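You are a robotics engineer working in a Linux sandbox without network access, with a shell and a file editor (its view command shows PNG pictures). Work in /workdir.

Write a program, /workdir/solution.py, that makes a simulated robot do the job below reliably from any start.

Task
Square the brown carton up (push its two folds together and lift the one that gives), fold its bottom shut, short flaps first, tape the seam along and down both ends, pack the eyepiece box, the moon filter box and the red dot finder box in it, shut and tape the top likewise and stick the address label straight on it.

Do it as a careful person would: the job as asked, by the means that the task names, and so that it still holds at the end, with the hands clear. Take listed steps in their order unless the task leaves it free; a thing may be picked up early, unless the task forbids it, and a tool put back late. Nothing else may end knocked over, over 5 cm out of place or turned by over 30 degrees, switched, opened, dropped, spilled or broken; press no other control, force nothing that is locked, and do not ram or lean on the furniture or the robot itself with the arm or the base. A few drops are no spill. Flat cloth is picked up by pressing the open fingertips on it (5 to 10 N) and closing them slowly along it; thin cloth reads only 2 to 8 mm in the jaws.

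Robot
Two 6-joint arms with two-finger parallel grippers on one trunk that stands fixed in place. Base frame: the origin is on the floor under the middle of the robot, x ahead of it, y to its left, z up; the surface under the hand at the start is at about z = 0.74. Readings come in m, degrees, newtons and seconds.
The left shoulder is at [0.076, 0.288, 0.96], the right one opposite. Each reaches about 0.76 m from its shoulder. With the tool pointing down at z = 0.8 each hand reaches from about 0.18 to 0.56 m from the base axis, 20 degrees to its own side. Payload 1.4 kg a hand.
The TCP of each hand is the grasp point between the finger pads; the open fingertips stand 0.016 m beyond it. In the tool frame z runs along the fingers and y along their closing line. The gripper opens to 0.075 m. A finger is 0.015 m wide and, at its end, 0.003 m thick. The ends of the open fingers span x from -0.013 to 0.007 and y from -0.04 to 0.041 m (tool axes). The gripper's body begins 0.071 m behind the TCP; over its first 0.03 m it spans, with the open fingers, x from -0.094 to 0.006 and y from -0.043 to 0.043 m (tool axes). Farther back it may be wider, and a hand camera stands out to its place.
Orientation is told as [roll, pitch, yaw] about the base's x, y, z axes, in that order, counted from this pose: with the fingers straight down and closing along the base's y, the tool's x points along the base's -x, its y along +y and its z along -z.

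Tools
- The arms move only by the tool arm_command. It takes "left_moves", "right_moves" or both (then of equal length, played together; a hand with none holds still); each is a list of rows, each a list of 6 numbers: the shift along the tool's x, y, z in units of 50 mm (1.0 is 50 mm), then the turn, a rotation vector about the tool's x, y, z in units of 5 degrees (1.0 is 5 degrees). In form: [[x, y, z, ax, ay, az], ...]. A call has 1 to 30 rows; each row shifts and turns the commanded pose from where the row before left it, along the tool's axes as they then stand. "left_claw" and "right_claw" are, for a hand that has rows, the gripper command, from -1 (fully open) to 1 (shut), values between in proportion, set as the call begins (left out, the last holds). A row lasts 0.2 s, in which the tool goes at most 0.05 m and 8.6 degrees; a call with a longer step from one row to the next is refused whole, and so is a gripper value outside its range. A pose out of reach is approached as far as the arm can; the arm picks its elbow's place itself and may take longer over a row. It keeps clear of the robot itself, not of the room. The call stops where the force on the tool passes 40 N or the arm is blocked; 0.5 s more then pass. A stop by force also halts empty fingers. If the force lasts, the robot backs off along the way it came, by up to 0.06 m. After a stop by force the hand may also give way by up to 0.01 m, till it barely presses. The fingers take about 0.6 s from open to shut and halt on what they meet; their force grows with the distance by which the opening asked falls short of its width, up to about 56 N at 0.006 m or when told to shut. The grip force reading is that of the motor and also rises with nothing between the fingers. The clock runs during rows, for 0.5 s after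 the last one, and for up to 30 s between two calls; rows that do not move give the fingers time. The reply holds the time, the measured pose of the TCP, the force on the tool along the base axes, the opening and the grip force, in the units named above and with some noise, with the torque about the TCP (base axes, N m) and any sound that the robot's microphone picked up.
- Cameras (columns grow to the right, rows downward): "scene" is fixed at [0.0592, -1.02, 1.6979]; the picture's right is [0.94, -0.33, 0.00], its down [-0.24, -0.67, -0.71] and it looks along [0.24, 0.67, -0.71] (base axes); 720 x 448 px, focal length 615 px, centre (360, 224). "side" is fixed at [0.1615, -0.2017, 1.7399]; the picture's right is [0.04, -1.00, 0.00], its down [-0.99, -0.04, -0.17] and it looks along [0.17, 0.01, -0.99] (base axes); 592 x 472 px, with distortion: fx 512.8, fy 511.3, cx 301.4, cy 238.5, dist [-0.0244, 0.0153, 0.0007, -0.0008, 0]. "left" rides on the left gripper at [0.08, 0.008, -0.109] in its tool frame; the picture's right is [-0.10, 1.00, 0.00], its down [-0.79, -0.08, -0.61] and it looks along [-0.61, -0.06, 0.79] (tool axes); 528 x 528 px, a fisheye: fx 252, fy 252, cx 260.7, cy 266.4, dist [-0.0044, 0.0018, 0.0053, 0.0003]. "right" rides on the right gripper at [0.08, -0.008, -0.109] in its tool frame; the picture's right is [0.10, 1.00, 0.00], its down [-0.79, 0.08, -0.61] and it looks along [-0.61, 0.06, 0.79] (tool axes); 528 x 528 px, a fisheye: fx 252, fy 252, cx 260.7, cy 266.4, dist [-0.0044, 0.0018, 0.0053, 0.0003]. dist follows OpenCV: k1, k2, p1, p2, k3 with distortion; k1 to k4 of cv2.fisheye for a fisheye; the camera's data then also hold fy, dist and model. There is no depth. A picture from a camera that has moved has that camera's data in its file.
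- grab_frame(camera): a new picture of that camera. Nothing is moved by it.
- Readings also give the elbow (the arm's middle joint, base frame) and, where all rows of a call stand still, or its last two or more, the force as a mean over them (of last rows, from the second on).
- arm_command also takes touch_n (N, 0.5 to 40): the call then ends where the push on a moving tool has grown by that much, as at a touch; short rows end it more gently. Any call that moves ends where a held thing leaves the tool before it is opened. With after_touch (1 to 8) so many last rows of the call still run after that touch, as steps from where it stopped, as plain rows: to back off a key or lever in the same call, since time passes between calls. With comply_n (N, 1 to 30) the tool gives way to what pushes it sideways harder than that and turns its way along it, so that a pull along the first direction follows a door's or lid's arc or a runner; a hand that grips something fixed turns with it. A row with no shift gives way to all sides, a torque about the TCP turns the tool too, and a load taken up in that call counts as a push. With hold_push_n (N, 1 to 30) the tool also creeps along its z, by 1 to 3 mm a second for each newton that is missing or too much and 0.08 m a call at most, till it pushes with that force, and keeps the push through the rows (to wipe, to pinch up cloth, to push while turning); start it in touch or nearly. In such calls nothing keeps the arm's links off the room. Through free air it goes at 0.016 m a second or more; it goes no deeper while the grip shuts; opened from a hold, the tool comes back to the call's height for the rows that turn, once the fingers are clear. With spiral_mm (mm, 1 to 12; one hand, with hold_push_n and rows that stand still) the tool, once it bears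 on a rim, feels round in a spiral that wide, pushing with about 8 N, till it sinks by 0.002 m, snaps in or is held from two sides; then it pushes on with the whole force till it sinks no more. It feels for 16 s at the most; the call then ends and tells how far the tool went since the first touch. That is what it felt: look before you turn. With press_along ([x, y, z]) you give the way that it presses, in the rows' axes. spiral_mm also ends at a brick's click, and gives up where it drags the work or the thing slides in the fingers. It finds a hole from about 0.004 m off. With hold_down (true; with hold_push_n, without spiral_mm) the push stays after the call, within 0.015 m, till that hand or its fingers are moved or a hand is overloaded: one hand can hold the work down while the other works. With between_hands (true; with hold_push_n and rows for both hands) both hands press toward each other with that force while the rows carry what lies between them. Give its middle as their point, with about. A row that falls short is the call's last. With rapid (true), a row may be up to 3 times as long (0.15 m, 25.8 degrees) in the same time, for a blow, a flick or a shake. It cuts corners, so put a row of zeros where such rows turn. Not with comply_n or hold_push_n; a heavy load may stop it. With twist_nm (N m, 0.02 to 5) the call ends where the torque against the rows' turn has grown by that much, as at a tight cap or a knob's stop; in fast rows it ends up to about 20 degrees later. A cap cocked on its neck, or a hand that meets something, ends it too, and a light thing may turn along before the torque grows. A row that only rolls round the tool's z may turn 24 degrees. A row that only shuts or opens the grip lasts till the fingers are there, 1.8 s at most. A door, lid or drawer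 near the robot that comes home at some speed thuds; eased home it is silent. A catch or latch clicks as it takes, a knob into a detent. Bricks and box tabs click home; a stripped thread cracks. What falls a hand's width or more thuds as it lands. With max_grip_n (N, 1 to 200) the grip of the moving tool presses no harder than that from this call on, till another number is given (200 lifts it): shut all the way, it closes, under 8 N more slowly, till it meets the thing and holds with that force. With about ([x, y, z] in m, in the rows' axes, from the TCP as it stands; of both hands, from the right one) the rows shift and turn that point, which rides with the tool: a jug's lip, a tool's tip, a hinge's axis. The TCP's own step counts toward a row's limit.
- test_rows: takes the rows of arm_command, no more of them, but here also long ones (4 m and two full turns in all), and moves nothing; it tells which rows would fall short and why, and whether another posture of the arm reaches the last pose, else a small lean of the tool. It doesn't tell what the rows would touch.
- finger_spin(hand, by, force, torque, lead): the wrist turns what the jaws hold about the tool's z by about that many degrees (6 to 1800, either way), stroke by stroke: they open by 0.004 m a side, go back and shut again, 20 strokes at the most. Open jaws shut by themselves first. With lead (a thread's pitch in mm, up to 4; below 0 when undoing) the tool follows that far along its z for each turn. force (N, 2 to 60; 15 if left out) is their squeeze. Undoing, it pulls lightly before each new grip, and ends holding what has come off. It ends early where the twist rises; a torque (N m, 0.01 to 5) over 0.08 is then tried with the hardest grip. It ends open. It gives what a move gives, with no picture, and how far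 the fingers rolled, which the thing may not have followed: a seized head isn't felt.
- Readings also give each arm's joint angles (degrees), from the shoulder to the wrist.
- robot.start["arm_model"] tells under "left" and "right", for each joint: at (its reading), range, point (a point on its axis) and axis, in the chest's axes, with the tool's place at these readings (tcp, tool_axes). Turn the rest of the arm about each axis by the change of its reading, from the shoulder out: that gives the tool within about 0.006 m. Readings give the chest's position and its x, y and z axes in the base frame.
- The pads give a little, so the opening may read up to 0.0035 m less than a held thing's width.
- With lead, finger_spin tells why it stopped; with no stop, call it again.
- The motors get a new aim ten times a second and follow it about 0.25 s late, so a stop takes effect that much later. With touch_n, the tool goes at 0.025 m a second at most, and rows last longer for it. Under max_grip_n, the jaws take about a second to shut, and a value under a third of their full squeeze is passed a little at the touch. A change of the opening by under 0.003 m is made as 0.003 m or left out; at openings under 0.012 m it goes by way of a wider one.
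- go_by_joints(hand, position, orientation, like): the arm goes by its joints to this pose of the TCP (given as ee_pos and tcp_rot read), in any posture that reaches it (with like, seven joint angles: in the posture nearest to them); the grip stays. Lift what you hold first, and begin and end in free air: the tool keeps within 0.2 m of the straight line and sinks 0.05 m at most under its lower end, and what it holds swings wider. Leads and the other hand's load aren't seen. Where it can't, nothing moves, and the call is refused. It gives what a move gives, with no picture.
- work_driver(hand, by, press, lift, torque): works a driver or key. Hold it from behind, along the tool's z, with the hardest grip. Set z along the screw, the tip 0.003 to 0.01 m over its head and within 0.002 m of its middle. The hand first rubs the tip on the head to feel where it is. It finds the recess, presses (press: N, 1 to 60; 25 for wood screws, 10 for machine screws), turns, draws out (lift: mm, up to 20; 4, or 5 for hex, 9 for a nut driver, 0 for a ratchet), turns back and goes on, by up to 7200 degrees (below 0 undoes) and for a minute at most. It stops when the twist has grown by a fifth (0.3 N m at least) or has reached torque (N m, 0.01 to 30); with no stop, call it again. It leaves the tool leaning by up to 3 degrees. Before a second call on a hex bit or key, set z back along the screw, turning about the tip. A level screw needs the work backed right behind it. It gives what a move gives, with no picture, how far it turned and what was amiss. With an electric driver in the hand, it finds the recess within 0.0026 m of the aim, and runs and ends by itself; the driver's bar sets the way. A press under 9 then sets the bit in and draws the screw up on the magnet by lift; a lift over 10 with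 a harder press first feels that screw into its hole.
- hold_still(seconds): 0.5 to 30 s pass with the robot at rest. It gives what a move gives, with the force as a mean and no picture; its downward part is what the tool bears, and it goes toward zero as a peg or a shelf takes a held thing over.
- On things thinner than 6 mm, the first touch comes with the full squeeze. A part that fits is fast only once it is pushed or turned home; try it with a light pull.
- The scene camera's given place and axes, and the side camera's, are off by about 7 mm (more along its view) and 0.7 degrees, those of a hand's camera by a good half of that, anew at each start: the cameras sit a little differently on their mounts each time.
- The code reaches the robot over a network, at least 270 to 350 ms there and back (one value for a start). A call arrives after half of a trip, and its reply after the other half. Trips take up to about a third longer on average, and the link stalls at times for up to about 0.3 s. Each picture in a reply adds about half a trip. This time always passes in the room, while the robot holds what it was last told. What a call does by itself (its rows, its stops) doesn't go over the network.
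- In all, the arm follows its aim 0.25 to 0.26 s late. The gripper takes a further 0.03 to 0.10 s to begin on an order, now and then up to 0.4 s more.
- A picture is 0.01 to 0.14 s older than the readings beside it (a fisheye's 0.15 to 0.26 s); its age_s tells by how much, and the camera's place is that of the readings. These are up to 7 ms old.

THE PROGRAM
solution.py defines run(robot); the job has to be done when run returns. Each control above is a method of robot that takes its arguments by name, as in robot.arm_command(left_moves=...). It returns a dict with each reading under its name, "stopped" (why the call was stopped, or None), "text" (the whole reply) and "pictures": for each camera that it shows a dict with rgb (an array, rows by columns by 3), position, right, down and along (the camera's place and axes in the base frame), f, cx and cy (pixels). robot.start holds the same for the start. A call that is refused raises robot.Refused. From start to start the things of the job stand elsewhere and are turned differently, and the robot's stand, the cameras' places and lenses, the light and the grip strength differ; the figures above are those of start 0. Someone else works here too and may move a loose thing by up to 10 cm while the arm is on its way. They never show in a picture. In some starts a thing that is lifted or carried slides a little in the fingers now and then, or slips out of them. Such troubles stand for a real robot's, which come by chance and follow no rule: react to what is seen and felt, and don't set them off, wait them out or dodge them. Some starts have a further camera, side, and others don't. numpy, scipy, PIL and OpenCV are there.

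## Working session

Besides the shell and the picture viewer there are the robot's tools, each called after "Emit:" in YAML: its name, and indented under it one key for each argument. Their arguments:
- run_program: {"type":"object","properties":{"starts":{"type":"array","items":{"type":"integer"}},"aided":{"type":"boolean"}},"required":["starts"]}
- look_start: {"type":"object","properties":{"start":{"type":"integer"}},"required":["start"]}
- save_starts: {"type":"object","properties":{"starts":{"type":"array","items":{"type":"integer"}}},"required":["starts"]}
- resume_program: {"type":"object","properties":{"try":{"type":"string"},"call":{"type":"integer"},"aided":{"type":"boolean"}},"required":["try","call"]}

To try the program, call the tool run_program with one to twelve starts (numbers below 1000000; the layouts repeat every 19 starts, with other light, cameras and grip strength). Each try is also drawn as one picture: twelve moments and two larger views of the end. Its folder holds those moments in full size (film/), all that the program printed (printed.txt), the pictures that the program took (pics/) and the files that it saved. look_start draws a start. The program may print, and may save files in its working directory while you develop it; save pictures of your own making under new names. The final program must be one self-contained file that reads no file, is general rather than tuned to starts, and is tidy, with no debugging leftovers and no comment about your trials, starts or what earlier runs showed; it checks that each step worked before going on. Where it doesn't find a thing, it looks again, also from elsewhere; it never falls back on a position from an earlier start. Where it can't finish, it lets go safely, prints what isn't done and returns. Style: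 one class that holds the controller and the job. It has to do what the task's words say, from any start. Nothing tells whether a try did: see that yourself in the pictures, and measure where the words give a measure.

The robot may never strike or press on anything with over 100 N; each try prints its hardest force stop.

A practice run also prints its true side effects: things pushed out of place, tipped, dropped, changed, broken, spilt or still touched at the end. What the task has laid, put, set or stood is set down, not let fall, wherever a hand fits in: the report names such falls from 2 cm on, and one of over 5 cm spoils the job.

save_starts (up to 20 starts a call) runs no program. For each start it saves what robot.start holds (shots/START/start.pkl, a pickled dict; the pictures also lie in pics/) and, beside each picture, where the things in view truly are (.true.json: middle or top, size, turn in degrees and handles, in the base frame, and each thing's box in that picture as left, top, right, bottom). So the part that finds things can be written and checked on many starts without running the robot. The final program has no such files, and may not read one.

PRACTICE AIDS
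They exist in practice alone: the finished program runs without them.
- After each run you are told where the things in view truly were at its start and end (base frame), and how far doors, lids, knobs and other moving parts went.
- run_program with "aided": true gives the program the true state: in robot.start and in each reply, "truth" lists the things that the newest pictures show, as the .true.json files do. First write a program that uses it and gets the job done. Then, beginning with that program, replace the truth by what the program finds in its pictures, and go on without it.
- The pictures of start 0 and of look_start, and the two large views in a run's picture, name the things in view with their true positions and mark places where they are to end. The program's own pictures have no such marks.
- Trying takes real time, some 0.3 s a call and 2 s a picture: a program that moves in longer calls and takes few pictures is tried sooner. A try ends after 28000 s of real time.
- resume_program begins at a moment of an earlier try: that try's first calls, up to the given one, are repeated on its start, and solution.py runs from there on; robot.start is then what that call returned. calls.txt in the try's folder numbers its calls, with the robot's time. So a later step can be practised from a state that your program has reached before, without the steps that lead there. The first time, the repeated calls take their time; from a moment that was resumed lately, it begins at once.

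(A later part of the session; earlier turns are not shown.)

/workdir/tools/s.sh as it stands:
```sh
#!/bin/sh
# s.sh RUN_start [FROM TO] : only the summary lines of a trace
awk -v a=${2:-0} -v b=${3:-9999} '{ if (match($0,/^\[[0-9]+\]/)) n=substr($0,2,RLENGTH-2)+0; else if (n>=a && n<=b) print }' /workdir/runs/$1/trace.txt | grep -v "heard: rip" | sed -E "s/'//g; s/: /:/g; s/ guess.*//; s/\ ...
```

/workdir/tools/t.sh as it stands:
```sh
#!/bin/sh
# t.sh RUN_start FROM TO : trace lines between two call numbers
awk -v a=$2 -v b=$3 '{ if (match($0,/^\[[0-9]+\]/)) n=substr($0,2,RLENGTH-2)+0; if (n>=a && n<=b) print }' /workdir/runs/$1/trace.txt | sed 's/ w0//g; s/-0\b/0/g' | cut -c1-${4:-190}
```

```bash
cd /workdir; cat src/f_control.py; cat src/d_planning.py
```

```text
# ---------------------------------------------------------------- the controller and the job

FAST, STEADY, GENTLE = 0.24, 0.09, 0.045
FLEX = vec(0.18, 0.07, 0.05, 0.07, 0.25, 0.2)  # By this share of its lag a loaded joint stays behind its reading.
JOINT_FRICTION = np.radians([0.22, 0.55, 0.55, 0.45, 0.4, 0.4])
SURVEY = (((0.33, 0.2, 1.02), (0, -10, 0)), ((0.42, 0.25, 0.96), (0, 0, 0)), ((0.4, 0.15, 1.0), (-40, -20, 0)),
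          ((0.38, 0.1, 1.0), (-30, -15, 20)), ((0.4, 0.1, 1.0), (-85, -45, 0)))
SIDES = {LEFT: vec(-0.3, 1, 1.1), RIGHT: vec(0.1, -1, 1.1)}
OTHER_SIDES = {LEFT: vec(-0.6, 0.5, 1.3), RIGHT: vec(-0.7, -0.6, 1.2)}
ABOVE = {LEFT: Z, RIGHT: SIDES[RIGHT]}

Load = namedtuple("Load", "name hand origin opening")


class Unfinished(Exception):
    """A step that could not be done."""


class Job:
    def __init__(self, robot):
        self.robot, self.reading = robot, robot.start
        self.calibration = Calibration()
        self.hands = {name: Hand(name, self.calibration, OPEN) for name in HANDS}
        self.aim = {name: self.read_joints(name) for name in HANDS}
        self.play = {name: np.zeros(6) for name in HANDS}
        self.things = {name: Thing(parts, (0.15, 0.41, TABLE)) for name, parts in (("table", table_parts), ("wall", wall_parts))}
        self.sounds, self.astray, self.load, self.gun_home, self.misses = "", set(), None, None, []
        self.begun, self.failed, self.chosen = (), (), {}
        self.scene_eye = vec(*robot.start["pictures"]["scene"]["position"])

    # ------------------------------------------------------------ moving

    def call(self, control, **arguments):
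        try:
            reply = getattr(self.robot, control)(**arguments)
        except self.robot.Refused as refusal:
            raise Unfinished(f"the robot refused {control}: {refusal}") from refusal
        self.reading, self.sounds = {**self.reading, **reply}, self.sounds + reply.get("heard", "")
        return reply

    def read_joints(self, name):
        axes = Rotation.from_euler("xyz", self.reading[f"{name}_tcp_rot"], degrees=True).as_matrix() @ TOOL_DOWN
        return inverse(name, vec(*self.reading[f"{name}_ee_pos"]), axes)

    def joints(self, name):
        return self.read_joints(name) + self.calibration.offsets(name)

    def arm(self, name):
        return forward(name, self.joints(name))

    def spheres(self, name):
        return self.hands[name].spheres(self.joints(name))

    def boxes(self, *but):
        return TRUNK + [box for name, thing in self.things.items() if name not in but for box in thing.boxes]

    def move(self, paths, speed=FAST, rest=0, **options):
        """Leads the tools straight from one set of joint angles to the next. Returns whether nothing stopped them."""
        if not all(np.isfinite(path).all() for path in paths.values()):
            raise Unfinished("a place is out of reach")
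        poses, aims = {}, {}
        for name, path in paths.items():
            aims[name] = [self.aim[name]]
            for order in self.hands[name].order(np.array(path)):
                change = order - aims[name][-1] + self.play[name]
                self.play[name] = np.clip(self.play[name] + 2 * change, -JOINT_FRICTION, JOINT_FRICTION)
                aims[name].append(order + self.play[name])
            poses[name] = forward(name, np.array(aims[name]))
        spin = min(42, 15 + 150 * speed)
        times = np.max([np.maximum(norm(np.diff(arm.tcp, axis=0)) / speed, apart(arm.axes[1:], arm.axes[:-1]) / spin)
                        for arm in poses.values()], 0)
        times = np.r_[0, np.cumsum(times + 1e-6)]
        ticks = np.r_[np.linspace(0, times[-1], int(times[-1] / 0.2) + 2), [times[-1]] * rest]
        rows = {}
        for name, arm in poses.items():
            tcp, axes = interp1d(times, arm.tcp, axis=0)(ticks), Slerp(times, Rotation.from_matrix(arm.axes))(ticks)
            rows[name] = np.hstack([axes[:-1].inv().apply(np.diff(tcp, axis=0)) / 0.05,
                                    (axes[:-1].inv() * axes[1:]).as_rotvec(degrees=True) / 5])
            self.aim[name] = aims[name][-1]
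        for first in range(0, len(ticks) - 1, 30):
            moves = {f"{name}_moves": rows[name][first:first + 30].tolist() for name in paths}
            claws = {f"{name}_claw": 1 if self.hands[name].held else 1 - 2 * self.hands[name].width / OPEN for name in paths}
            reply = self.call("arm_command", **moves, **claws, **options)
            ended = reply["stopped"] or "out of reach" in reply["text"]
            if ended:
                self.astray.update(HANDS if reply["stopped"] else paths)
                self.aim.update({name: self.read_joints(name) for name in (HANDS if reply["stopped"] else paths)})
            self.check_hold()
            if ended:
                return False
        return True

    def check_hold(self):
        """Ends the step if the load has slipped out of the fingers, and notes that it lies somewhere below them."""
        if self.load and self.reading[f"{self.load.hand}_grip_width"] < self.hands[self.load.hand].width - 0.008:
            (name, hand, origin, opening), self.load = self.load, None
            arm = self.arm(hand)
            self.things[name] = origin.changed(slice(2), (arm.tcp + arm.axes @ self.hands[hand].held.centre)[:2])
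            self.hands[hand] = self.hands[hand].set(opening)
            raise Unfinished(f"the {name} slipped out of the fingers")

    def routes(self, goals):
        """Moves that bring the hands to their goals through free air: together if they can, else one by one."""
        boxes = self.boxes()
        for care, order in itertools.product(((0.025, 0.2), (0.008, 0.22), (0.008, 0.4)), itertools.permutations(goals)):
            now, paths = {name: self.joints(name) for name in HANDS}, {}
            for name in order:
                other = OTHER[name]
                path = route(self.hands[name], now[name], goals[name], boxes, self.hands[other].spheres(now[other]), *care)
                if path is None:
                    break
                paths[name], now[name] = resampled(path, 30), goals[name]
            else:
                if len(paths) == 2:
                    gaps = between_spheres(*(self.hands[name].spheres(path) for name, path in paths.items())).min(1)
                    if gaps.min() > min(0.03, gaps[0] - 0.003, gaps[-1] - 0.003):
                        return [paths]
                return [{name: path} for name, path in paths.items()]
        raise Unfinished("no free way was found for the hands")

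    def travel(self, goals, rest=0):
        for _ in range(3):
            if all(self.move({name: path[1:] for name, path in paths.items()}, rest=rest) for paths in self.routes(goals)):
                for name in self.astray & set(goals):  # After a stop the commanded pose is known only roughly.
                    self.astray.remove(name)
                    aim = forward(name, self.aim[name])
                    angles = Rotation.from_matrix(aim.axes @ TOOL_DOWN).as_euler("xyz", degrees=True)
                    self.call("go_by_joints", hand=name, position=aim.tcp.tolist(), orientation=angles.tolist())
                return
        raise Unfinished("the hands were stopped on their way")

    def plan(self, *reaches, but=(), beside=False):
        """Plans the reaches among all things but the named ones and, if asked, beside the other hand as it stands."""
        parked = [self.spheres(OTHER[reaches[0].hand.name])] if beside else []
        for reach in reaches:
            reach.prefer(self.joints(reach.hand.name))
            reach.shun(self.failed)
        return plan(reaches, self.boxes(*but), parked)

    def approach(self, reaches, rest=0):
        """Brings the hands of planned reaches to their first steps."""
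        if any(reach.axes is None for reach in reaches):
            raise Unfinished("the hands cannot get at the work")
        self.hands.update({reach.hand.name: reach.hand for reach in reaches})
        self.travel({reach.hand.name: reach.joints(reach.steps[0])[0] for reach in reaches}, rest)

    def begin(self, *reaches):
        """Begins a piece of work, and keeps its reaches in mind in case it fails."""
        self.begun = reaches
        self.approach(reaches)

    def where(self, reach, step, flex=0):
        """Where the point is that the hand is to bring to the step."""
        name = reach.hand.name
        arm = forward(name, self.joints(name) - flex * (self.aim[name] - self.read_joints(name)))
        return arm.tcp + reach.working_point(step, arm.axes)

    def follow(self, steps, speed=GENTLE, gain=0.0, rest=0, **options):
        """Takes each reach through its steps; with a gain, makes up for that share of the miss from then on."""
        done = self.move({reach.hand.name: [reach.joints(step)[1] for step in path] for reach, path in steps.items()},
                         speed, rest, **options)
        for reach, path in steps.items():
            reach.bias = np.clip(reach.bias + np.dot(gain, path[-1].point - self.where(reach, path[-1])), -0.03, 0.03)
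        return done

    def close_in(self, steps, speed=GENTLE, within=0.0025, blocked=np.inf):
        """Brings each reach to its step in free air and returns the largest miss that is left."""
        for _ in range(3):
            self.follow({reach: [step] for reach, step in steps.items()}, speed, gain=0.8)
            miss = max(norm(step.point - self.where(reach, step)) for reach, step in steps.items())
            if not within < miss < blocked:
                break
        return miss

    def settle(self, steps, speed=GENTLE):
        if self.close_in(steps, speed) > 0.02:
            raise Unfinished("a hand did not get to its place")

    def feel(self, steps, speed=0.035):
        """Presses on each step's place and, along the force, takes where the hand comes to rest for that place."""
        self.follow({reach: [step] for reach, step in steps.items()}, speed)
        for reach, step in steps.items():
            way = unit(step.force)
            reach.bias = reach.bias + way * dot(self.where(reach, step) - step.point - reach.bias, way)

    def withdraw(self, shifts, speed=0.12):
        """Shifts hands from where they are, with no push left in them, and says whether they got there."""
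        goals = {name: inverse(name, self.arm(name).tcp + shift, self.arm(name).axes) for name, shift in shifts.items()}
        paths = {name: [goal] for name, goal in goals.items() if np.isfinite(goal).all()}
        return bool(paths) and (self.move(paths, speed) or self.move(paths, speed)) and len(paths) == len(goals)

    def carry_on(self, reaches, first, last=None, speed=GENTLE, **options):
        return self.follow({reach: reach.steps[first:last] for reach in reaches}, speed, **options)

    # ------------------------------------------------------------ looking

    def view(self, camera):
        picture = self.call("grab_frame", camera=camera)["pictures"][camera]
        view = View(camera, picture, self.read_joints(camera) if camera in HANDS else None)
        view.readings = {name: (self.hands[name], self.read_joints(name)) for name in HANDS}
        return view

    def sight(self, views):
        sight = Sight(views, self.calibration)
        for view in sight.views:
            spheres = [hand.spheres(joints + self.calibration.offsets(name)) for name, (hand, joints) in view.readings.items()]
            view.mask(*(np.concatenate(column) for column in zip(*spheres)))
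        return sight

    def face(self, target, sides, away):
        """Turns the hands' cameras to the target, as nearly as can be from the given sides."""
        at, reaches = vec(0.04, 0, away), []
        for name, side in sides.items():
            toward = ANY @ unit(vec(0.08, 0, -0.109) - at)
            reaches.append(Reach(self.hands[name], [Step(target)], ANY, 12 * (1 - toward @ unit(side)), at, 0.03))
            reaches[-1].prefer(self.joints(name))
        line = Rotation.align_vectors([self.scene_eye - target], [X])[0].as_matrix()
        parked = [self.spheres(name) for name in HANDS if name not in sides]
        for clear in ([Box(target + 0.3 * line[:, 0], vec(0.3, 0.04, 0.04), line)], []):
            if plan(reaches, self.boxes() + clear, parked) < FEASIBLE:
                self.approach(reaches, rest=1)
                return

    def look(self, target, sides=SIDES, away=0.21):
        self.face(target, sides, away)
        return self.glance(sides)

    def glance(self, names=HANDS):
        return self.sight([self.view(camera) for camera in (*names, "scene")])

    def find_things(self, sight):
        """Each thing as the pictures show it, with the share of its outline that was found."""
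        found = {name: self.find_box(sight, name) for name in GOODS}
        red = sight.spot("red", 0.03, (0.15, -0.7, 0.79), (0.7, -0.25, 0.79))
        for name, guess, spans in (
                ("board", Thing(solid, found["moon filter box"][0].centre * (X + Y) + (TABLE + BOARD[2] / 2) * Z,
                                found["eyepiece box"][0].yaw, shape=BOARD), (0.016, 0.016, 10)),
                ("gun", Thing(gun_parts, (red[0] + 0.03, red[1], TABLE + 0.029), colour="red"), (0.11, 0.06, 30)),
                ("feeder", Thing(feeder_parts, (0.55, 0.18, TABLE + 0.075), -90, colour="white"), (0.15, 0.18, 45)),
                ("sign", Thing(sign_parts, (0.65, -0.15, TABLE), colour="white"), (0.15, 0.2, 0)),
                ("carton", Thing(carton_parts, (0.42, -0.2, GROUND + 0.0026), -80, 0, 90, [2] + [0] * 8), (0.15, 0.15, 30))):
            found[name] = sight.locate([guess], spans, others=[box for thing, _ in found.values() for box in thing.boxes])
        return found

    @staticmethod
    def find_box(sight, name):
        size, colour = GOODS[name]
        z = TABLE + BOARD[2] + size[2] / 2
        place = sight.spot(colour, 0.02, (0.15, -0.15, z), (0.65, 0.5, z))
        return sight.locate([Thing(solid, place, shape=size, colour=colour)], (0.016, 0.016, 90), count=2)

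    def find_table(self, sight):
        """Finds the table's front edge and its end at the wall, which lie at about the same distances from the card."""
        table = Thing(table_parts, self.things["sign"].centre + vec(-0.385, 0.64, 0))
        for index in (0, 1):
            table = sight.scan(table, index, table.state[index] + np.arange(-0.06, 0.06, 0.004), self.boxes("table", "wall"))
        self.things.update(table=table, wall=Thing(wall_parts, table.centre))

    def survey(self):
        """Looks at the table from several places, finds all things and calibrates the arms by what they saw."""
        for shift in (ZERO, vec(-0.04, 0.03, 0.04)):
            views = []
            for position, (yaw, pitch, roll) in SURVEY:
                self.travel({name: inverse(name, (position + shift) * vec(1, side, 1) + 0.07 * (side - 1) * Y,
                                           turn(Z, side * yaw) @ turn(Y, pitch) @ turn(X, side * roll) @ TOOL_DOWN)
< truncated lines 268-296 >
...n(corner), corner))
        return carton, score

    def track(self, *guesses, scans=(), instead=None, sides=SIDES, away=0.21):
        """Finds the carton near one of the guesses, or else as it is instead; scans holds (index, values) for unsure angles."""
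        self.carton = guesses[0]
        for sides, least, turned in ((sides, 0.46, 35), (OTHER_SIDES, 0.38, 90)):
            sight, fits = self.look(self.carton.centre + 0.03 * Z, sides, away), []
            for spans in ((0.035, 0.035, 10), (0.14, 0.14, turned)):
                fits += [self.find_carton(sight, guesses, spans, scans)] + [self.find_carton(sight, [each], spans, ()) for each in [instead] if each]
                carton, score = max(fits, key=lambda pair: pair[1])
                if score > 0.5:
                    break
            if score > least:
                self.carton = carton
                return sight
        raise Unfinished("the carton was lost from sight")

    def look_around(self, sight, name, spread):
        """Places for a loose thing anywhere around its last one, each with its score."""
        thing, others = self.things[name], self.boxes(name, "table")
        for guess in resting(thing, GOODS[name][0]) if name in GOODS else [thing]:
            found, score = sight.locate([guess], (0.13, 0.13, 90), spread, others, 5)
            if name not in GOODS:
                yield found, score
            elif (distance(found.centre * (X + Y) + TABLE * Z, self.things["board"].boxes) < 0.002) == (guess.centre[2] - guess.state[8] / 2 > GROUND):
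                yield found, score - 0.05 * (guess.state[8] > GOODS[name][0][2])

    def find(self, name, hand):
        """Finds a loose thing anew, near where it was or else anywhere around, and returns the sight of it."""
        for sides, least in (({hand: SIDES[hand]}, 0.42), (OTHER_SIDES, 0.33), (ABOVE, 0.3)):
            thing, spread = self.things[name], ON_TABLE + (0, 0, 0.004 * (name in GOODS and len(sides) > 1), 0)
            sight = self.look(thing.centre, sides, 0.17)
            fits = [sight.locate([thing], (0.028, 0.028, 25), spread, self.boxes(name, "table"))]
            if fits[0][1] < 0.6:
                fits += self.look_around(sight, name, spread)
            found, score = max(fits, key=lambda pair: pair[1])
            if score > least:
                self.things[name] = found
                if len(sides) > 1 or norm(found.centre - thing.centre) < 0.03:
                    return sight
        raise Unfinished(f"the {name} was lost from sight")

    def aim_at(self, name, reach):
        """Looks at a thing from the first step of the reach, and fits the reach to where its hand sees the thing."""
        self.settle({reach: reach.steps[0]})
        thing, sight, others = self.things[name], self.glance([reach.hand.name]), self.boxes(name, "table")
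        found, score = sight.locate([thing], (0.014, 0.014, 6), others=others, count=2)
        if score < 0.45:
            found, score = max((found, score), sight.locate([thing], (0.11, 0.11, 20), others=others), key=lambda pair: pair[1])
        if score < 0.3 or norm(found.centre - thing.centre) > 0.025 or abs(found.yaw - thing.yaw) > 12:
            raise Unfinished(f"the {name} is no longer where it was")
        reach.move_with(thing, found)
        return found

    @property
    def carton(self):
        return self.things["carton"]

    @carton.setter
    def carton(self, carton):
        self.things["carton"] = carton


# ---------------------------------------------------------------- planning

ZERO = np.zeros(3)
JOINT_TRAVEL = vec(0.45, 0.4, 0.3, 0.33, 0.33, 0.3)
FEASIBLE = 30
MOST_LAG = 0.15  # The robot takes an arm that trails its command by much more for blocked.
GRIPPER = 68  # So many of an arm's spheres are the gripper, which the robot keeps wide of its trunk.

# The point to be at. With a way, the fingertips lead along it; work holds the boxes of the thing being worked on.
Step = namedtuple("Step", "point way force twist work", defaults=(None, ZERO, np.eye(3), ()))


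def orientations(step, spins):
    """Orientations of the tool, evenly spread between straight down and level."""
    return np.concatenate([turn(heading(azimuth), lean) @ turn(Z, np.arange(0, 360, 360 / spins)) @ TOOL_DOWN
                           for lean in np.arange(0, 89, step)
                           for azimuth in np.linspace(0, 360, max(1, int(360 * sin(lean) / step)), endpoint=False)])


ANY = orientations(9, 24)
ANY_LEAN = np.degrees(np.arccos(np.minimum(-ANY[:, 2, 2], 1)))


def apart(axes, other):
    """The angle between orientations."""
    return np.degrees(np.arccos(np.clip(((axes * other).sum((-1, -2)) - 1) / 2, -1, 1)))


def clearance(spheres, boxes):
    """The gap from each of an arm's spheres to the boxes. The last eight, above the elbow, can only meet the other arm."""
    centres, radii = spheres
    gaps = distance(centres, boxes) - radii
    gaps[..., -8:] = 1
    return gaps


def between_spheres(own, other):
    """For each of the own spheres the gap to the nearest of the others."""
    (a, own_radii), (b, other_radii) = own, other
    a, b = np.float32(a), np.float32(b)
    gaps = b @ np.swapaxes(-2 * a, -1, -2)
    gaps += dot(a, a)[..., None, :]
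    gaps += dot(b, b)[..., None]
    np.sqrt(np.abs(gaps, out=gaps), out=gaps)
    gaps -= np.float32(other_radii)[:, None]
    return gaps.min(-2) - own_radii


def forearm(spheres):
    """The spheres of the forearm and the elbow, which the robot keeps clear of its other arm even in commanded poses."""
    return spheres[0][..., -17:-8, :], spheres[1][-17:-8]


class Hand:
    """A hand with its opening and what it holds: a thing, given in the tool's frame, of some weight."""

    def __init__(self, name, calibration, width=0.0, held=None, weight=0.0):
        self.name, self.calibration, self.width, self.held, self.weight = name, calibration, width, held, weight
        self.tool = hand_spheres(name, width)
        if held:
            self.tool = np.vstack([self.tool, np.insert(held.points, 3, 0.002, 1)])

    def set(self, width, held=None, weight=0.0):
        return Hand(self.name, self.calibration, width, held, weight)

    def spheres(self, joints):
        return arm_spheres(self.name, joints, self.tool)

    def order(self, joints):
        """The readings to ask for, so that the joints truly stand so under the load."""
        if self.held:
            arm = forward(self.name, joints)
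            joints = joints + levers(arm, arm.tcp + arm.axes @ self.held.centre) @ Z * self.weight / JOINT_STIFFNESS
        return joints - self.calibration.offsets(self.name)


class Reach:
    """A hand that is to pass through steps, in one of the orientations offered, with a point of its tool."""

    def __init__(self, hand, steps, offered, dislike=0, at=ZERO, berth=0.012):
        self.hand, self.steps, self.offered, self.at, self.berth = hand, steps, offered, at, berth
        self.dislike = dislike + np.zeros(len(offered))
        self.axes, self.bias, self.cost = offered[0] if len(offered) == 1 else None, ZERO, np.inf

    def prefer(self, joints):
        """Prefers the orientations in which the first step is a short way from these joint angles."""
        way = norm((self.joints(self.steps[0], self.offered)[0] - joints) * JOINT_TRAVEL)
        self.dislike = self.dislike + np.nan_to_num(way / 0.6) ** 2

    def shun(self, failed):
        """Dislikes the orientations near those of reaches in which this hand has failed."""
        for reach in failed:
            if reach.hand.name == self.hand.name and reach.axes is not None:
                self.dislike = self.dislike + 6 * np.exp(-(apart(self.offered, reach.axes) / 25) ** 2)

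    def move_with(self, thing, moved):
        """Shifts and turns the steps along with a thing."""
        twist = moved.axes @ thing.axes.T
        self.steps = [step._replace(point=moved.centre + twist @ (step.point - thing.centre), twist=twist @ step.twist)
                      for step in self.steps]

    def working_point(self, step, axes):
        return axes @ self.at if step.way is None else fingertip(axes, step.way, self.hand.width)

    def joints(self, step, axes=None):
        """The joint angles at the step, and those from which the soft joints give way to them under its force.

        In the orientation that was chosen, the hand may fall a little short of the step or of its force."""
        chosen, point = axes is None, step.point + self.bias
        axes = step.twist @ (self.axes if chosen else axes)
        joints = inverse(self.hand.name, point - self.working_point(step, axes), axes, 0.02 * chosen)
        rates = levers(forward(self.hand.name, joints), point)
        give = rates @ step.force / JOINT_STIFFNESS
        return joints, joints + (give / max(norm(give @ rates) / MOST_LAG, 1) if chosen else give)

    def strain(self):
        """What each orientation costs by dislike, by nearness to the joints' limits and by giving way."""
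        cost, fit = np.full(len(self.offered), np.inf), np.flatnonzero(self.dislike < FEASIBLE)
        room, lag = np.full(len(fit), 90.0), np.zeros(len(fit))
        for step in self.steps:
            joints, pushing = self.joints(step, self.offered[fit])
            order = self.hand.order(pushing)
            room = np.minimum(room, np.minimum(leeway(self.hand.order(joints)), leeway(order) + 3))
            lag = np.maximum(lag, norm(forward(self.hand.name, order).tcp - forward(self.hand.name, joints).tcp))
            fit, room, lag = fit[room > 4], room[room > 4], lag[room > 4]
        cost[fit] = self.dislike[fit] + (np.maximum(18 - room, 0) / 6) ** 2 + (np.maximum(lag - 0.085, 0) / 0.022) ** 2
        return cost

    def postures(self, step, axes):
        """The arm's spheres at the step as it truly stands and as it is commanded."""
        joints, pushing = self.joints(step, axes)
        return self.hand.spheres(joints), self.hand.spheres(self.hand.order(pushing))

    def crowding(self, index, axes, boxes, others):
        """By how much the hand comes too near to the boxes, the work and the other arm at a step, for each orientation."""
        step = self.steps[min(index, len(self.steps) - 1)]
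        spheres, commanded = self.postures(step, axes)
        berth = np.clip(0.13 * norm(spheres[0] - step.point) - 0.003, -0.003, self.berth)
        berth[..., -17:] = np.minimum(berth[..., -17:], 0.012)
        lacks = [berth - clearance(spheres, boxes + list(step.work)), 0.024 - clearance(commanded, TRUNK)[..., :GRIPPER]]
        for other, other_commanded in (places[min(index, len(places) - 1)] for places in others):
            lacks += [self.berth - between_spheres(spheres, other), 0.012 - between_spheres(forearm(commanded), other_commanded),
                      0.012 - between_spheres(commanded, forearm(other_commanded))]
        return np.hstack(lacks).max(1, initial=0)

    def choose(self, strain, boxes, others):
        """The least cost and its orientation. Those that can no longer win are dropped step by step."""
        order, best = np.argsort(strain), (FEASIBLE, None)
        for chunk in np.split(order, [8, 40, *range(168, len(order), 256)]):
            cost = strain[chunk]
            for index in reversed(range(max(len(places) for places in [self.steps] + others))):
                chunk, cost = chunk[cost < best[0] - 0.05], cost[cost < best[0] - 0.05]
                if not len(chunk):
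                    break
                cost = np.maximum(cost, strain[chunk] + (self.crowding(index, self.offered[chunk], boxes, others) / 0.003) ** 2)
            else:
                best = min(best, (cost.min(), self.offered[chunk[cost.argmin()]]), key=lambda pair: pair[0])
        return best


def plan(reaches, boxes, parked=()):
    """Gives each reach its orientation and returns the cost, which is infinite if they cannot be done."""
    strains, least = {reach: reach.strain() for reach in reaches}, np.inf
    for order in itertools.permutations(reaches):
        others, choices = [[(spheres, spheres)] for spheres in parked], {}
        for reach in order:
            cost, axes = reach.choose(strains[reach], boxes, others)
            if axes is None:
                break
            choices[reach] = cost, axes
            others.append([reach.postures(step, axes) for step in reach.steps])
        if not choices:
            break
        if len(choices) == len(reaches) and sum(cost for cost, _ in choices.values()) < least:
            least = sum(cost for cost, _ in choices.values())
            for reach in reaches:
                reach.cost, reach.axes = choices[reach]
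    return least


def resampled(path, count):
    lengths = np.r_[0, np.cumsum(norm(np.diff(path, axis=0) * JOINT_TRAVEL) + 1e-9)]
    return np.transpose([np.interp(np.linspace(0, lengths[-1], count), lengths, joint) for joint in np.transpose(path)])


def route(hand, start, goal, boxes, other, berth, detour):
    """Joint angles that lead the hand through free air from start to goal, or None."""
    def gaps(joints):
        spheres = hand.spheres(joints)
        return spheres[0], np.minimum(clearance(spheres, boxes), between_spheres(spheres, other))

    def free(joints):
        centres, gap = gaps(joints)
        needed = np.min([0.1 * norm(centres - place) + room - 0.004 for place, room in ends], 0)
        return (gap > np.minimum(needed, berth)).all(-1)

    ends, nodes, chance = [gaps(start), gaps(goal)], [], np.random.default_rng(0)
    for arm in (forward(hand.name, start), forward(hand.name, goal)):
        for back, up in ((0.04, 0), (0.09, 0), (0, 0.05), (0, 0.11), (0, 0.18), (0.05, 0.05), (0.07, 0.12)):
            nodes.append(inverse(hand.name, arm.tcp - back * arm.axes[:, 2] + up * Z, arm.axes))
    high = [nodes[3], nodes[10], start, goal, inverse(hand.name, vec(0.3, 0.3 * SIDE[hand.name], 1.05), TOOL_DOWN)]
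    high = np.array([node for node in high if np.isfinite(node).all()])
    scatter = chance.dirichlet(np.full(len(high), 0.5), 240) @ high + chance.normal(0, detour, (240, 6))
    nodes = np.vstack([nodes, scatter])
    nodes = nodes[leeway(hand.order(nodes)) > 3]
    nodes = np.vstack([start, goal, nodes[free(nodes)][:int(300 * detour)]])
    lengths, checked = norm((nodes[:, None] - nodes) * JOINT_TRAVEL) + 0.03, set()
    while len(checked) < 2000 * detour:
        before, path = dijkstra(lengths, indices=1, return_predecessors=True)[1], [0]
        if before[0] < 0:
            break
        while path[-1] != 1:
            path.append(before[path[-1]])
        for edge in zip(path, path[1:]):
            if edge not in checked:
                checked.add(edge)
                if not free(np.linspace(*nodes[list(edge)], int(lengths[edge] / 0.018) + 2)).all():
                    lengths[edge] = lengths[edge[::-1]] = np.inf
                    break
        else:
            return nodes[path]
    return None
```

```bash
cd /workdir; cat tools/dry.sh; ls /tmp/dry | tr '\n' ' ' | cut -c1-1500; cat dev/dry.py | head -60; cat dev/wrapper.py; cat dev/replay.py
```

```text
#!/bin/sh
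# dry.sh LAYOUTS_A LAYOUTS_B STEPS [width]
cd /workdir; python dev/dryrun.py $1 $3 > /tmp/o1 2>&1 &
python dev/dryrun.py $2 $3 > /tmp/o2 2>&1; wait
cat /tmp/o1 /tmp/o2 | grep -v "^==" | tr '\n' ' ' | sed -E 's/LAYOUT/\n/g; s/  */ /g; s#/t[0-9]+a-?[0-9]+c-?[0-9]+##g; s/ [0-9]+ ([a-z_]{3,6}) ([lr][0-9i])/ \1 \2/g' | cut -c1-${4:-300}
0_0.pkl 0_1.pkl 0_10.pkl 0_11.pkl 0_12.pkl 0_13.pkl 0_14.pkl 0_15.pkl 0_16.pkl 0_17.pkl 0_18.pkl 0_2.pkl 0_3.pkl 0_4.pkl 0_5.pkl 0_6.pkl 0_7.pkl 0_8.pkl 0_9.pkl 10_0.pkl 10_1.pkl 10_10.pkl 10_11.pkl 10_12.pkl 10_13.pkl 10_14.pkl 10_15.pkl 10_16.pkl 10_17.pkl 10_18.pkl 10_2.pkl 10_3.pkl 10_4.pkl 10_5.pkl 10_6.pkl 10_7.pkl 10_8.pkl 10_9.pkl 11_0.pkl 11_1.pkl 11_10.pkl 11_11.pkl 11_2.pkl 11_3.pkl 11_4.pkl 11_5.pkl 11_6.pkl 11_7.pkl 11_8.pkl 11_9.pkl 12_0.pkl 12_1.pkl 12_2.pkl 12_3.pkl 12_4.pkl 12_5.pkl 12_6.pkl 13_0.pkl 13_1.pkl 13_10.pkl 13_11.pkl 13_12.pkl 13_13.pkl 13_14.pkl 13_15.pkl 13_16.pkl 13_17.pkl 13_2.pkl 13_3.pkl 13_4.pkl 13_5.pkl 13_6.pkl 13_7.pkl 13_8.pkl 13_9.pkl 14_0.pkl 14_1.pkl 14_10.pkl 14_11.pkl 14_12.pkl 14_13.pkl 14_2.pkl 14_3.pkl 14_4.pkl 14_5.pkl 14_6.pkl 14_7.pkl 14_8.pkl 14_9.pkl 15_0.pkl 15_1.pkl 15_10.pkl 15_11.pkl 15_12.pkl 15_13.pkl 15_2.pkl 15_3.pkl 15_4.pkl 15_5.pkl 15_6.pkl 15_7.pkl 15_8.pkl 15_9.pkl 16_0.pkl 16_1.pkl 16_2.pkl 16_3.pkl 16_4.pkl 16_5.pkl 17_0.pkl 17_1.pkl 17_10.pkl 17_11.pkl 17_12.pkl 17_13.pkl 17_2.pkl 17_3.pkl 17_4.pkl 17_5.pkl 17_6.pkl 17_7.pkl 17_8.pkl 17_9.pkl 18_0.pkl 18_1.pkl 18_10.pkl 18_2.pkl 18_3.pkl 18_4.pkl 18_5.pkl 18_6.pkl 18_7.pkl 18_8.pkl 18_9.pkl 1_0.pkl 1_1.pkl 1_10.pkl 1_11.pkl 1_12.pkl 1_13.pkl 1_14.pkl 1_15.pkl 1_16.pkl 1_17.pkl 1_18.pkl 1_2.pkl 1_3.pkl 1_4.pkl 1_5.pkl 1_6.pkl 1_7.pkl 1_8.pkl 1_9.pkl 2_0.pkl 2_1.pkl 2_10.pkl 2_11.pkl 2_2.pkl 2_3.pkl 2_4.pkl 2_5.pkl 2_6.pkl 2_7.pkl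 2_8.pkl 2_9.pkl 3_0.pkl 3_1.p
# dry.py START  |  dry.py RUN CALL (also arms dev/resume.txt)
import sys, os, glob, json, pickle, runpy
sys.path.insert(0,'/workdir/dev')
from geo import *
class Fake:
    class Refused(Exception): pass
    def __init__(s,a):
        if len(a)==1:
            n=int(a[0]); s.start=pickle.load(open(f'/workdir/shots/{n}/start.pkl','rb')); T={}
            for f in glob.glob(f'/workdir/shots/{n}/pics/*.true.json'):
                for t in json.load(open(f))['things']: T[t['name']]=t
            G={4:(.46,-.439,0),5:(.458,-.504,6),2:(.39,-.428,-6),18:(.394,-.478,1)}.get(n)
            if G: T['red tape gun']={'name':'red tape gun','centre':[G[0],G[1],.769],'yaw':G[2],'tilt':0}
            s.start['truth']=list(T.values()); s.pics=s.start['pictures']
        else:
            run=os.path.basename(glob.glob(f'/workdir/runs/{int(a[0]):03d}_*')[0]); open('/workdir/dev/resume.txt','w').write(f'{run} {a[1]}'); print('resume',run,a[1])
            st=pickle.load(open(f'/workdir/runs/{run}/state.pkl','rb'))[int(a[1])]; s.start=dict(st[2]); s.start['pictures']={}
            s.pics=pickle.load(open(f'/workdir/shots/{int(run.split("start")[1].split("_")[0])%19}/start.pkl','rb'))['pictures']
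        s.r=dict(s.start); s.P={h:(np.array(s.r[h+'_ee_pos']),rpy2R(s.r[h+'_tcp_rot'])) for h in('left','right')}
        if len(a)>1: s.P=dict(st[0])
    def rep(s):
        r=dict(s.r); r['pictures']={}; r['stopped']=None; r['text']=''
        for h,(p,R) in s.P.items(): r[h+'_ee_pos']=list(p); r[h+'_tcp_rot']=list(R2rpy(R))
        return r
    def arm_command(s,**k):
        for h in('left','right'):
            rows=k.get(h+'_moves',[]); assert len(rows)<=30
            for row in rows:
                p,R=s.P[h]; row=np.array(row); assert np.linalg.norm(row[:3])<=1.0001 and np.linalg.norm(row[3:])*5<=8.6 or k.get('rapid'),row
                s.P[h]=(p+R@row[:3]*.05,R@Rot.from_rotvec(np.radians(row[3:]*5)).as_matrix())
        s.r['time']+=0.85+0.2*max(len(k.get(h+'_moves',[])) for h in s.P)
        return s.rep()
    def go_by_joints(s,hand,position,orientation,like=None): s.P[hand]=(np.array(position),rpy2R(orientation)); s.r['time']+=3; return s.rep()
    def hold_still(s,seconds): s.r['time']+=seconds; return s.rep()
    def grab_frame(s,camera): r=s.rep(); r['pictures']={camera:s.pics[camera]}; return r
os.makedirs('/tmp/dry',exist_ok=True); os.chdir('/tmp/dry')
import io, contextlib
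f=Fake(sys.argv[1:]); buf=io.StringIO()
try:
    with contextlib.redirect_stdout(buf): runpy.run_path('/workdir/solution.py')['run'](f)
    print('dry ok, t=',round(f.r['time'],1))
except Exception as e:
    import traceback; print(traceback.format_exception(e)[-1][-300:],[l.split("\n")[0][-40:] for l in traceback.format_exception(e)[:-1] if "workdir" in l][1:])

print('\n'.join(l for l in buf.getvalue().split('\n') if '!!' in l or l.startswith('#'))[:2500])
import sys; sys.path.insert(0,'/workdir/dev')
from devjob import *
def run(robot):
    j=Dev(robot); j.go(); print('stage',j.stage,'calls',j.n,'cpu',round(time.process_time()-j.t0),'wall',round(time.time()-j.w0))
"""offline access to the views that a run saved"""
import sys,glob,re; sys.path.insert(0,'/workdir/dev')
from devjob import *
from lab import overlay,grid
def job(run,n=None):
    S=sorted(int(re.findall(r'state(\d+)',f)[0]) for f in glob.glob(f'/workdir/runs/{run}/state*.pkl')); k=max([x for x in S if n is None or x<=n] or S[:1])
    j=Dev.__new__(Dev); j.__dict__.update(pickle.load(open(f'/workdir/runs/{run}/state{k}.pkl','rb'))); j.fake=True; j.__dict__.setdefault('chosen',{}); return j
def load(run,calls):
    vs=[];T={};things=None
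    for c in calls:
        for f in glob.glob(f'/workdir/runs/{run}/my/{c:03d}_*.pkl'):
            p,q,rd,t,things=pickle.load(open(f,'rb')); p['rgb']=cv2.imread(f[:-3]+'png')[...,::-1].copy(); v=View(f[:-4].split('_')[-1],p,q); v.readings=rd; vs.append(v); T.update(t)
    return vs,T,things
def looks(run): return [int(os.path.basename(f)[:3]) for f in sorted(glob.glob(f'/workdir/runs/{run}/my/*_scene.pkl'))]
```

```bash
cd /workdir; grep -n "Trying\|UNFIN" runs/081_start180/trace.txt runs/081_start180/printed.txt | head; tools/s.sh 081_start180 400 560 200 | head -70
```

```text
runs/081_start180/printed.txt:1:Trying to pack the eyepiece box: the eyepiece box does not show in the carton.
runs/081_start180/printed.txt:3:Trying to pack the moon filter box: the moon filter box does not show in the carton.
runs/081_start180/printed.txt:5:Trying to fold the short top flaps: no free way was found for the hands.
 > right hand out of reach, approached as far as the arm can:row 1 (row 1:the arm would meet the other arm; short by 0.008 m and 1.0 degrees)
 > left hand out of reach, approached as far as the arm can:row 1 (row 1:the arm would meet the other arm; short by 0.011 m and 2.0 degrees)
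 > right hand out of reach, approached as far as the arm can:row 1 (row 1:the arm would meet the other arm; short by 0.01 m and 3.0 degrees)
 track 420 sc35,56 at 357,-45,793 y144 err -0,4,1 y-0.2 W88/91 fl 1,56,0,34 {lB:90, fB:90, bB:90, lT:55, rB:90, rT:36}
 420 bend l7.3/t36a176c-129 r0.2/t27a-90c-73
 > left hand out of reach, approached as far as the arm can:row 2 (row 2:the arm would meet the robots body; short by 0.008 m and 1.0 degrees)
 > left hand out of reach, approached as far as the arm can:row 1 (row 1:the arm would meet the robots body; short by 0.002 m and 5.0 degrees)
 track 433 sc at 357,-45,793 y144 err 3,-6,1 y-3.2 W88/91 fl 1,65,0,65 {lB:90, fB:90, bB:90, lT:95, rB:90, rT:108}
 let go at 433
 track 440 sc64 at 356,-17,793 y134 err -2,-1,1 y-0.8 W89/91 fl -0,57,-0,70 {lB:90, fB:90, bB:90, lT:56, rB:90, rT:69}
 440 bend l0.9/t36a129c136 r2.3/t36a-90c-108
 track 459 sc60 at 369,-22,793 y134 err 2,4,1 y-1.1 W89/91 fl -1,57,-1,74 {lB:90, fB:90, bB:90, lT:56, rB:90, rT:72}
 459 bend l0.6/t36a129c118 r1.7/t36a-90c-108
 track 474 sc61 at 369,-22,793 y134 err 1,4,1 y-0.8 W89/91 fl 1,93,-2,90 {lB:90, fB:90, bB:90, lT:92, rB:90, rT:88}
== 474 11 t=856 
 474 bend l0.4/t36a98c141 r0.4/t36a-90c-39
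 track 490 sc63 at 365,-33,793 y131 err -2,0,1 y-0.6 W89/91 fl 48,92,0,89 {lB:90, fB:90, bB:90, lT:92, fT:49, rB:90, rT:88}
 490 bend r0.3/t36a-90c-39 l0.1/t36a98c141
 track 504 sc67 at 364,-34,793 y131 err -2,0,1 y-0.8 W89/91 fl 48,92,52,89 {lB:90, fB:90, bB:90, lT:92, fT:49, rB:90, bT:49, rT:88}
== 504 12 t=900 
 find 507 gun sc62 at 423,-449,769 y64 err -8,1,0 y-0.3
 507 park l0.3/t18a180c149
 508 take r2.2/t10a-180c-0
 stayed True 512 gun sc79 at 423,-449,769 y64 err -8,1,0 y-0.3 aim -0,-1 y-1
 516 lay_ta r1.6/t10a179c0 l0.3/t24a131c131
 lineup 522 sc62,71 seen 6,2,-3 turn -1,1,-1 true 7,1,-3
 522 lay_ta l0.3/t24a131c131
 > heard:snap, rip
 lineup 539 sc61,70 seen -0,3,-3 turn -1,1,-1 true 2,4,-2
 539 lay_ta l1.3/t72a90c163
 edge 550 bias 10,-8,7
 > heard:snap
 559 put rinf/t10a179c0
```

```bash
cd /workdir; tools/t.sh 081_start180 400 440 210
```

```text
[401] 728 travel |l 300,-2,872 e-1,-2,5 F0,0,1 |r 494,-171,940 e1,-4,1 F-4,-1,-1 w30 
[402] 730 close_ |l 304,-7,846 e-1,-5,7 F0,2,1 |r 492,-169,907 e1,-3,-7 F2,0,0 w30 rT=0
[403] 731 close_ |l 307,-3,844 e-1,-6,5 F0,0,1 |r 493,-167,915 e2,-3,-8 F-2,-1,-1 w30 
[404] 732 close_ |l 306,-4,844 e0,-5,2 F-1,1,0 |r 491,-166,909 e3,-3,-8 F2,0,1 w30 
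[405] 734 bend |l 319,-15,848 e-22,14,-1 F-4,3,1 |r 469,-152,908 e21,-15,-8 F4,-2,0 w30 moon =422,-144,760,-38,0 rT=10
[405]   est 15 eff 0.0 bias 1,3,5
[406] 735 bend |l 319,-14,848 e-29,20,-7 F-3,2,0 |r 467,-129,908 e30,-22,-2 F2,-5,-1 w31 C=463,-11,794,-32,90 eyepi=397,-86,769,-37,4 moon =433,-135,762,-33,1 red d=400,-73,812,-34,4 rT=25
[406]   est 26 eff 0.7 bias 6,5,7
[407] 736 bend |l 318,-13,848 e-19,10,-3 F-3,2,3 |r 466,-120,900 e32,-22,-4 F7,-3,1 w30 C=462,-7,792,-31,90 eyepi=398,-83,768,-35,5 moon =435,-131,760,-32,0 red d=401,-70,810,-33,5 rT=35
[407]   est 36 eff 0.9 bias 8,8,8
[408] 737 bend |l 315,-10,848 e-15,7,0 F0,-2,3 |r 461,-111,896 e33,-18,0 F6,-2,2 w30 C=459,-1,792,-30,90 eyepi=396,-78,768,-34,5 moon =435,-126,760,-31,0 red d=399,-65,810,-31,5 rT=42
[408]   est 44 eff 0.6 bias 9,12,11
[409] 738 bend |l 315,-10,848 e-14,6,4 F-2,1,3 |r 457,-109,892 e35,-17,1 F6,-3,2 w30 rT=50
[409]   est 52 eff 0.3 bias 6,15,13
[410] 739 bend |l 315,-10,848 e-11,3,8 F-2,1,2 |r 450,-104,886 e34,-13,2 F6,-2,2 w30 rT=61
[410]   est 63 eff 1.1 bias 4,19,14
[411] 740 bend |l 315,-10,848 e-5,-3,11 F-1,0,3 |r 448,-103,884 e35,-12,10 F6,-2,2 w30 rT=64
     > right hand out of reach, approached as far as the arm can: row 1 (row 1: the arm would meet the other arm; short by 0.008 m and 1.0 degrees)
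[413] 743 bend |l 315,-10,848 e18,-14,-19 F-2,0,3 |r 442,-100,884 e-34,32,-54 F2,0,1 w30 rT=66
     > left hand out of reach, approached as far as the arm can: row 1 (row 1: the arm would meet the other arm; short by 0.011 m and 2.0 degrees)
     > right hand out of reach, approached as far as the arm can: row 1 (row 1: the arm would meet the other arm; short by 0.01 m and 3.0 degrees)
[414] 745 travel |l 441,45,988 e-1,3,-7 F-2,-1,0 |r 440,-99,885 e-2,1,0 F2,-1,1 w30 C=456,0,792,-30,90 eyepi=394,-77,768,-34,5 moon =432,-125,760,-31,0 red d=397,-65,810,-31,5
[415] 748 travel |l 441,45,989 e-1,2,-7 F-2,2,0 |r 369,-133,1023 e-11,1,-6 F0,-1,-1 w30 C=403,12,792,-36,90 eyepi=332,-58,768,-40,5 moon =365,-109,760,-37,0 red d=337,-46,810,-37,5 rT=36
  track 420 sc35,56 at 357,-45,793 y144 err 0,4,1 y0.2 W88/91 fl 1,56,0,34 {'lB': 90, 'fB': 90, 'bB': 90, 'lT': 55, 'rB': 90, 'rT': 36} guess -59,35,0 y3
  420 bend l7.3/t36a176c-129 r0.2/t27a-90c-73
[421] 757 travel |l 310,-10,913 e0,1,-2 F2,-3,0 |r 423,-106,924 e0,0,6 F0,1,1 
[422] 758 close_ |l 293,4,895 e-1,2,-2 F0,-1,0 |r 434,-115,901 e1,0,7 F-1,0,0 
[423] 760 close_ |l 293,1,897 e-3,4,-2 F0,2,-1 |r 434,-114,899 e1,-1,6 F-2,-1,1 
[424] 761 bend |l 299,-3,886 e-1,-3,6 F0,0,1 |r 413,-101,879 e12,-5,2 F4,-1,2 C=400,16,792,-36,90 eyepi=330,-55,768,-40,5 moon =363,-106,760,-37,0 red d=335,-42,810,-37,5 rT=52 lT=58
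[424]   est 57 eff 0.0 bias 0,2,0
[424]   est 56 eff 0.0 bias 0,0,0
[425] 762 bend |l 303,-4,870 e-5,5,0 F-2,2,1 |r 410,-88,875 e16,-11,4 F4,-2,3 C=397,24,792,-33,90 eyepi=329,-49,768,-38,5 moon =365,-99,760,-34,0 red d=333,-37,810,-35,5 lT=77 rT=60
[425]   est 75 eff 0.4 bias -1,2,-1
[425]   est 65 eff 0.4 bias 2,2,0
[426] 764 bend |l 306,-8,857 e-5,4,3 F-2,3,2 |r 406,-84,864 e18,-14,13 F2,-3,5 lT=92 rT=79
[426]   est 93 eff 0.5 bias 0,5,1
[426]   est 82 eff 0.5 bias 6,9,1
[427] 765 bend |l 309,-11,854 e-1,0,16 F-5,3,8 |r 403,-75,853 e18,-11,16 F1,-2,6 rT=98 lT=95
[427]   est 96 eff 0.7 bias 0,8,1
[427]   est 98 eff 0.7 bias 9,17,0
[428] 766 bend |l 309,-12,853 e3,-5,28 F-6,5,14 |r 397,-66,841 e14,-1,10 F1,-2,5 rT=110
[428]   est 96 eff 0.3 bias 1,9,1
[428]   est 109 eff 0.3 bias 7,22,0
[429] 767 bend |l 308,-12,853 e9,-12,39 F-6,6,19 |r 398,-67,838 e14,9,11 F1,1,3 rT=113
[429]   est 96 eff 0.8 bias 1,10,-1
[429]   est 112 eff 0.8 bias 1,21,1
[430] 768 bend |l 308,-12,852 e17,-22,49 F-5,6,22 |r 397,-70,837 e15,18,12 F0,2,2 
[430]   est 95 eff 2.3 bias 1,11,-4
[430]   est 113 eff 2.3 bias -5,19,3
[431] 770 bend |l 308,-11,851 e29,-35,60 F-6,3,25 |r 394,-75,835 e14,23,12 F2,3,3 rT=115
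     > left hand out of reach, approached as far as the arm can: row 2 (row 2: the arm would meet the robot's body; short by 0.008 m and 1.0 degrees)
[433] 781 bend |l 308,-12,851 e11,-13,-76 F-7,4,24 |r 389,-83,842 e-29,16,-78 F-2,1,2 eyepi=330,-50,768,-38,3 red d=334,-37,810,-34,3 rT=108 bT=-1
     > left hand out of reach, approached as far as the arm can: row 1 (row 1: the arm would meet the robot's body; short by 0.002 m and 5.0 degrees)
  track 433 sc at 357,-45,793 y144 err 3,-6,1 y-3.2 W88/91 fl 1,65,0,65 {'lB': 90, 'fB': 90, 'bB': 90, 'lT': 95, 'rB': 90, 'rT': 108} guess 0,0,0 y0
  let go at 433
[434] 783 let_go |l 295,-1,859 e-3,13,-51 F1,0,1 |r 382,-100,883 e-7,-9,-19 F0,0,-2 C=390,30,792,-34,90 eyepi=323,-44,767,-38,5 moon =357,-93,760,-35,0 red d=328,-32,810,-35,5 lT=91 rT=69
[435] 786 travel |l 336,145,906 e-10,19,-46 F2,0,0 |r 346,-141,1009 e5,-2,-6 F0,0,0 C=413,38,792,-45,90 eyepi=334,-22,767,-49,5 moon =357,-77,760,-46,0 red d=341,-11,810,-46,5 lT=56
  track 440 sc64 at 356,-17,793 y134 err -2,-1,1 y0.8 W89/91 fl 0,57,0,70 {'lB': 90, 'fB': 90, 'bB': 90, 'lT': 56, 'rB': 90, 'rT': 69} guess 0,28,0 y-10
  440 bend l0.9/t36a129c136 r2.3/t36a-90c-108
```

```bash
cd /workdir; for r in runs/078_* runs/079_* runs/080_* runs/081_*; do [ -f $r/trace.txt ] || continue; echo "$(basename $r) $(awk '/aim_at|glance|close_|settle|set_do|lower_/ && / held /{match($0,/ held [-0-9,]+/); s=substr($0,RSTART+6,RLENGTH-6); split(s,a,","); m=sqrt(a[1]^2+a[2]^2+a[3]^2); if(m>13 && $0 !~ / hd /) printf "%s%s ", $1, s}' $r/trace.txt | cut -c1-150)"; done | awk 'NF>1'; echo; for r in runs/079_* runs/080_* runs/081_* runs/082_*; do echo "$(basename $r): $(grep -h 'Trying' $r/printed.txt | sed 's/Trying to //' | sort | uniq -c | sed -E 's/ +/ /g' | tr '\n' ';' | cut -c1-330) $(grep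 -c 'UNFINISHED\|Not done' $r/printed.txt)"; done
```

```text
078_start129 [365]9,-6,8 [366]9,-6,8 
079_start128 [378]1,-19,-3 [379]1,-19,-3 [380]2,-19,-4 [382]1,-19,-4 
079_start135 [332]14,2,-1 [333]15,2,-1 [357]11,0,-9 [358]12,-0,-9 
080_start158 [336]-15,-2,3 [337]-15,-1,3 [340]-13,-3,2 
080_start166 [364]-13,-3,1 [368]-12,-5,3 [369]-12,-5,3 [414]-13,-3,1 
081_start171 [396]27,-4,-2 [397]27,-4,-1 [400]30,-4,-2 [401]30,-5,-1 [402]26,-2,-2 [403]26,-2,-2 [404]26,-2,-2 
081_start173 [322]13,2,-1 [347]13,3,-0 [348]14,4,-0 
081_start188 [352]16,-2,4 [353]15,-2,4 [354]15,-2,4 [357]15,-2,4 [358]17,-1,4 [359]16,-2,3 

079_start127:  1 pack the red dot finder box: the red dot finder box slipped out of the fingers.; 5 stick the label on: the feeder was lost from sight.; 1 stick the label on: the label stayed on its feeder.; 1 stick the label on: there is no place where the hands can get at the work.; 1
079_start128:  3 pack the eyepiece box: a hand did not get to its place.; 0
079_start135:  6 stick the label on: the feeder was lost from sight.; 1 stick the label on: the label stayed on its feeder.; 1
079_start136:  1 fold the short bottom flaps: a flap is not folded far enough.; 1 fold the short bottom flaps: no free way was found for the hands.; 5 fold the short bottom flaps: there is no place where the hands can get at the work.; 1
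079_start141:  1 tape the bottom: the gun has turned in the fingers.; 1 tape the bottom: the gun slipped out of the fingers.; 5 tape the bottom: there is no place where the hands can get at the work.; 1
079_start144:  1 pack the moon filter box: the moon filter box does not show in the carton.; 0
079_start145:  0
079_start146:  0
079_start147:  7 pack the eyepiece box: a hand did not get to its place.; 1
079_start148:  7 pack the moon filter box: there is no place where the hands can get at the work.; 1
079_start149:  0
079_start150:  1 lay it down: the carton does not lie yet.; 1 pack the red dot finder box: the red dot finder box slipped out of the fingers.; 0
080_start151:  0
080_start152:  7 lay it down: there is no place where the hands can get at the work.; 1
080_start153:  1 fold the long bottom flaps: a flap is not folded far enough.; 7 lay it down: there is no place where the hands can get at the work.; 1
080_start155:  0
080_start157:  0
080_start158:  0
080_start159:  0
080_start162:  0
080_start163:  1 pack the moon filter box: the moon filter box does not show in the carton.; 0
080_start166:  0
080_start167:  1 pack the moon filter box: the moon filter box does not show in the carton.; 1 tape the bottom: the tape does not run all the way.; 0
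080_start169:  0
081_start171:  1 fold the short bottom flaps: a place is out of reach.; 0
081_start172:  1 pack the moon filter box: the moon filter box does not show in the carton.; 5 pack the red dot finder box: a place is out of reach.; 2 pack the red dot finder box: there is no place where the hands can get at the work.; 1 square the carton up: the carton could not be squared.; 1
081_start173:  0
081_start175:  0
081_start176:  1 pack the moon filter box: the moon filter box does not show in the carton.; 1 tape the top: the gun has turned in the fingers.; 0
081_start178:  1 fold the long bottom flaps: a flap is not folded far enough.; 0
081_start179:  1 pack the eyepiece box: the eyepiece box slipped out of the fingers.; 0
081_start180:  1 fold the short top flaps: no free way was found for the hands.; 1 pack the eyepiece box: the eyepiece box does not show in the carton.; 1 pack the moon filter box: the moon filter box does not show in the carton.; 0
081_start183:  0
081_start184:  0
081_start187:  0
081_start188:  0
082_start190:  4 fold the short top flaps: a flap is not folded far enough.; 3 fold the short top flaps: no free way was found for the hands.; 1 pack the eyepiece box: the eyepiece box is no longer where it was.; 1
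082_start191:  0
082_start193:  0
082_start196:  1 fold the short top flaps: no free way was found for the hands.; 1 pack the moon filter box: a hand did not get to its place.; 0
082_start200:  1 pack the moon filter box: the fingers missed the moon filter box.; 0
082_start201:  2 fold the short top flaps: no free way was found for the hands.; 1 pack the eyepiece box: the eyepiece box does not show in the carton.; 1 pack the moon filter box: the moon filter box does not show in the carton.; 0
082_start202:  0
082_start203:  2 fold the short top flaps: a flap is not folded far enough.; 0
082_start204:  0
082_start205:  1 fold the long bottom flaps: a flap is not folded far enough.; 1 pack the eyepiece box: the fingers missed the eyepiece box.; 0
082_start207:  2 lay it down: the carton does not lie yet.; 1 square the carton up: the gun slipped out of the fingers.; 0
082_start208:  1 fold the long bottom flaps: a flap is not folded far enough.; 0
```

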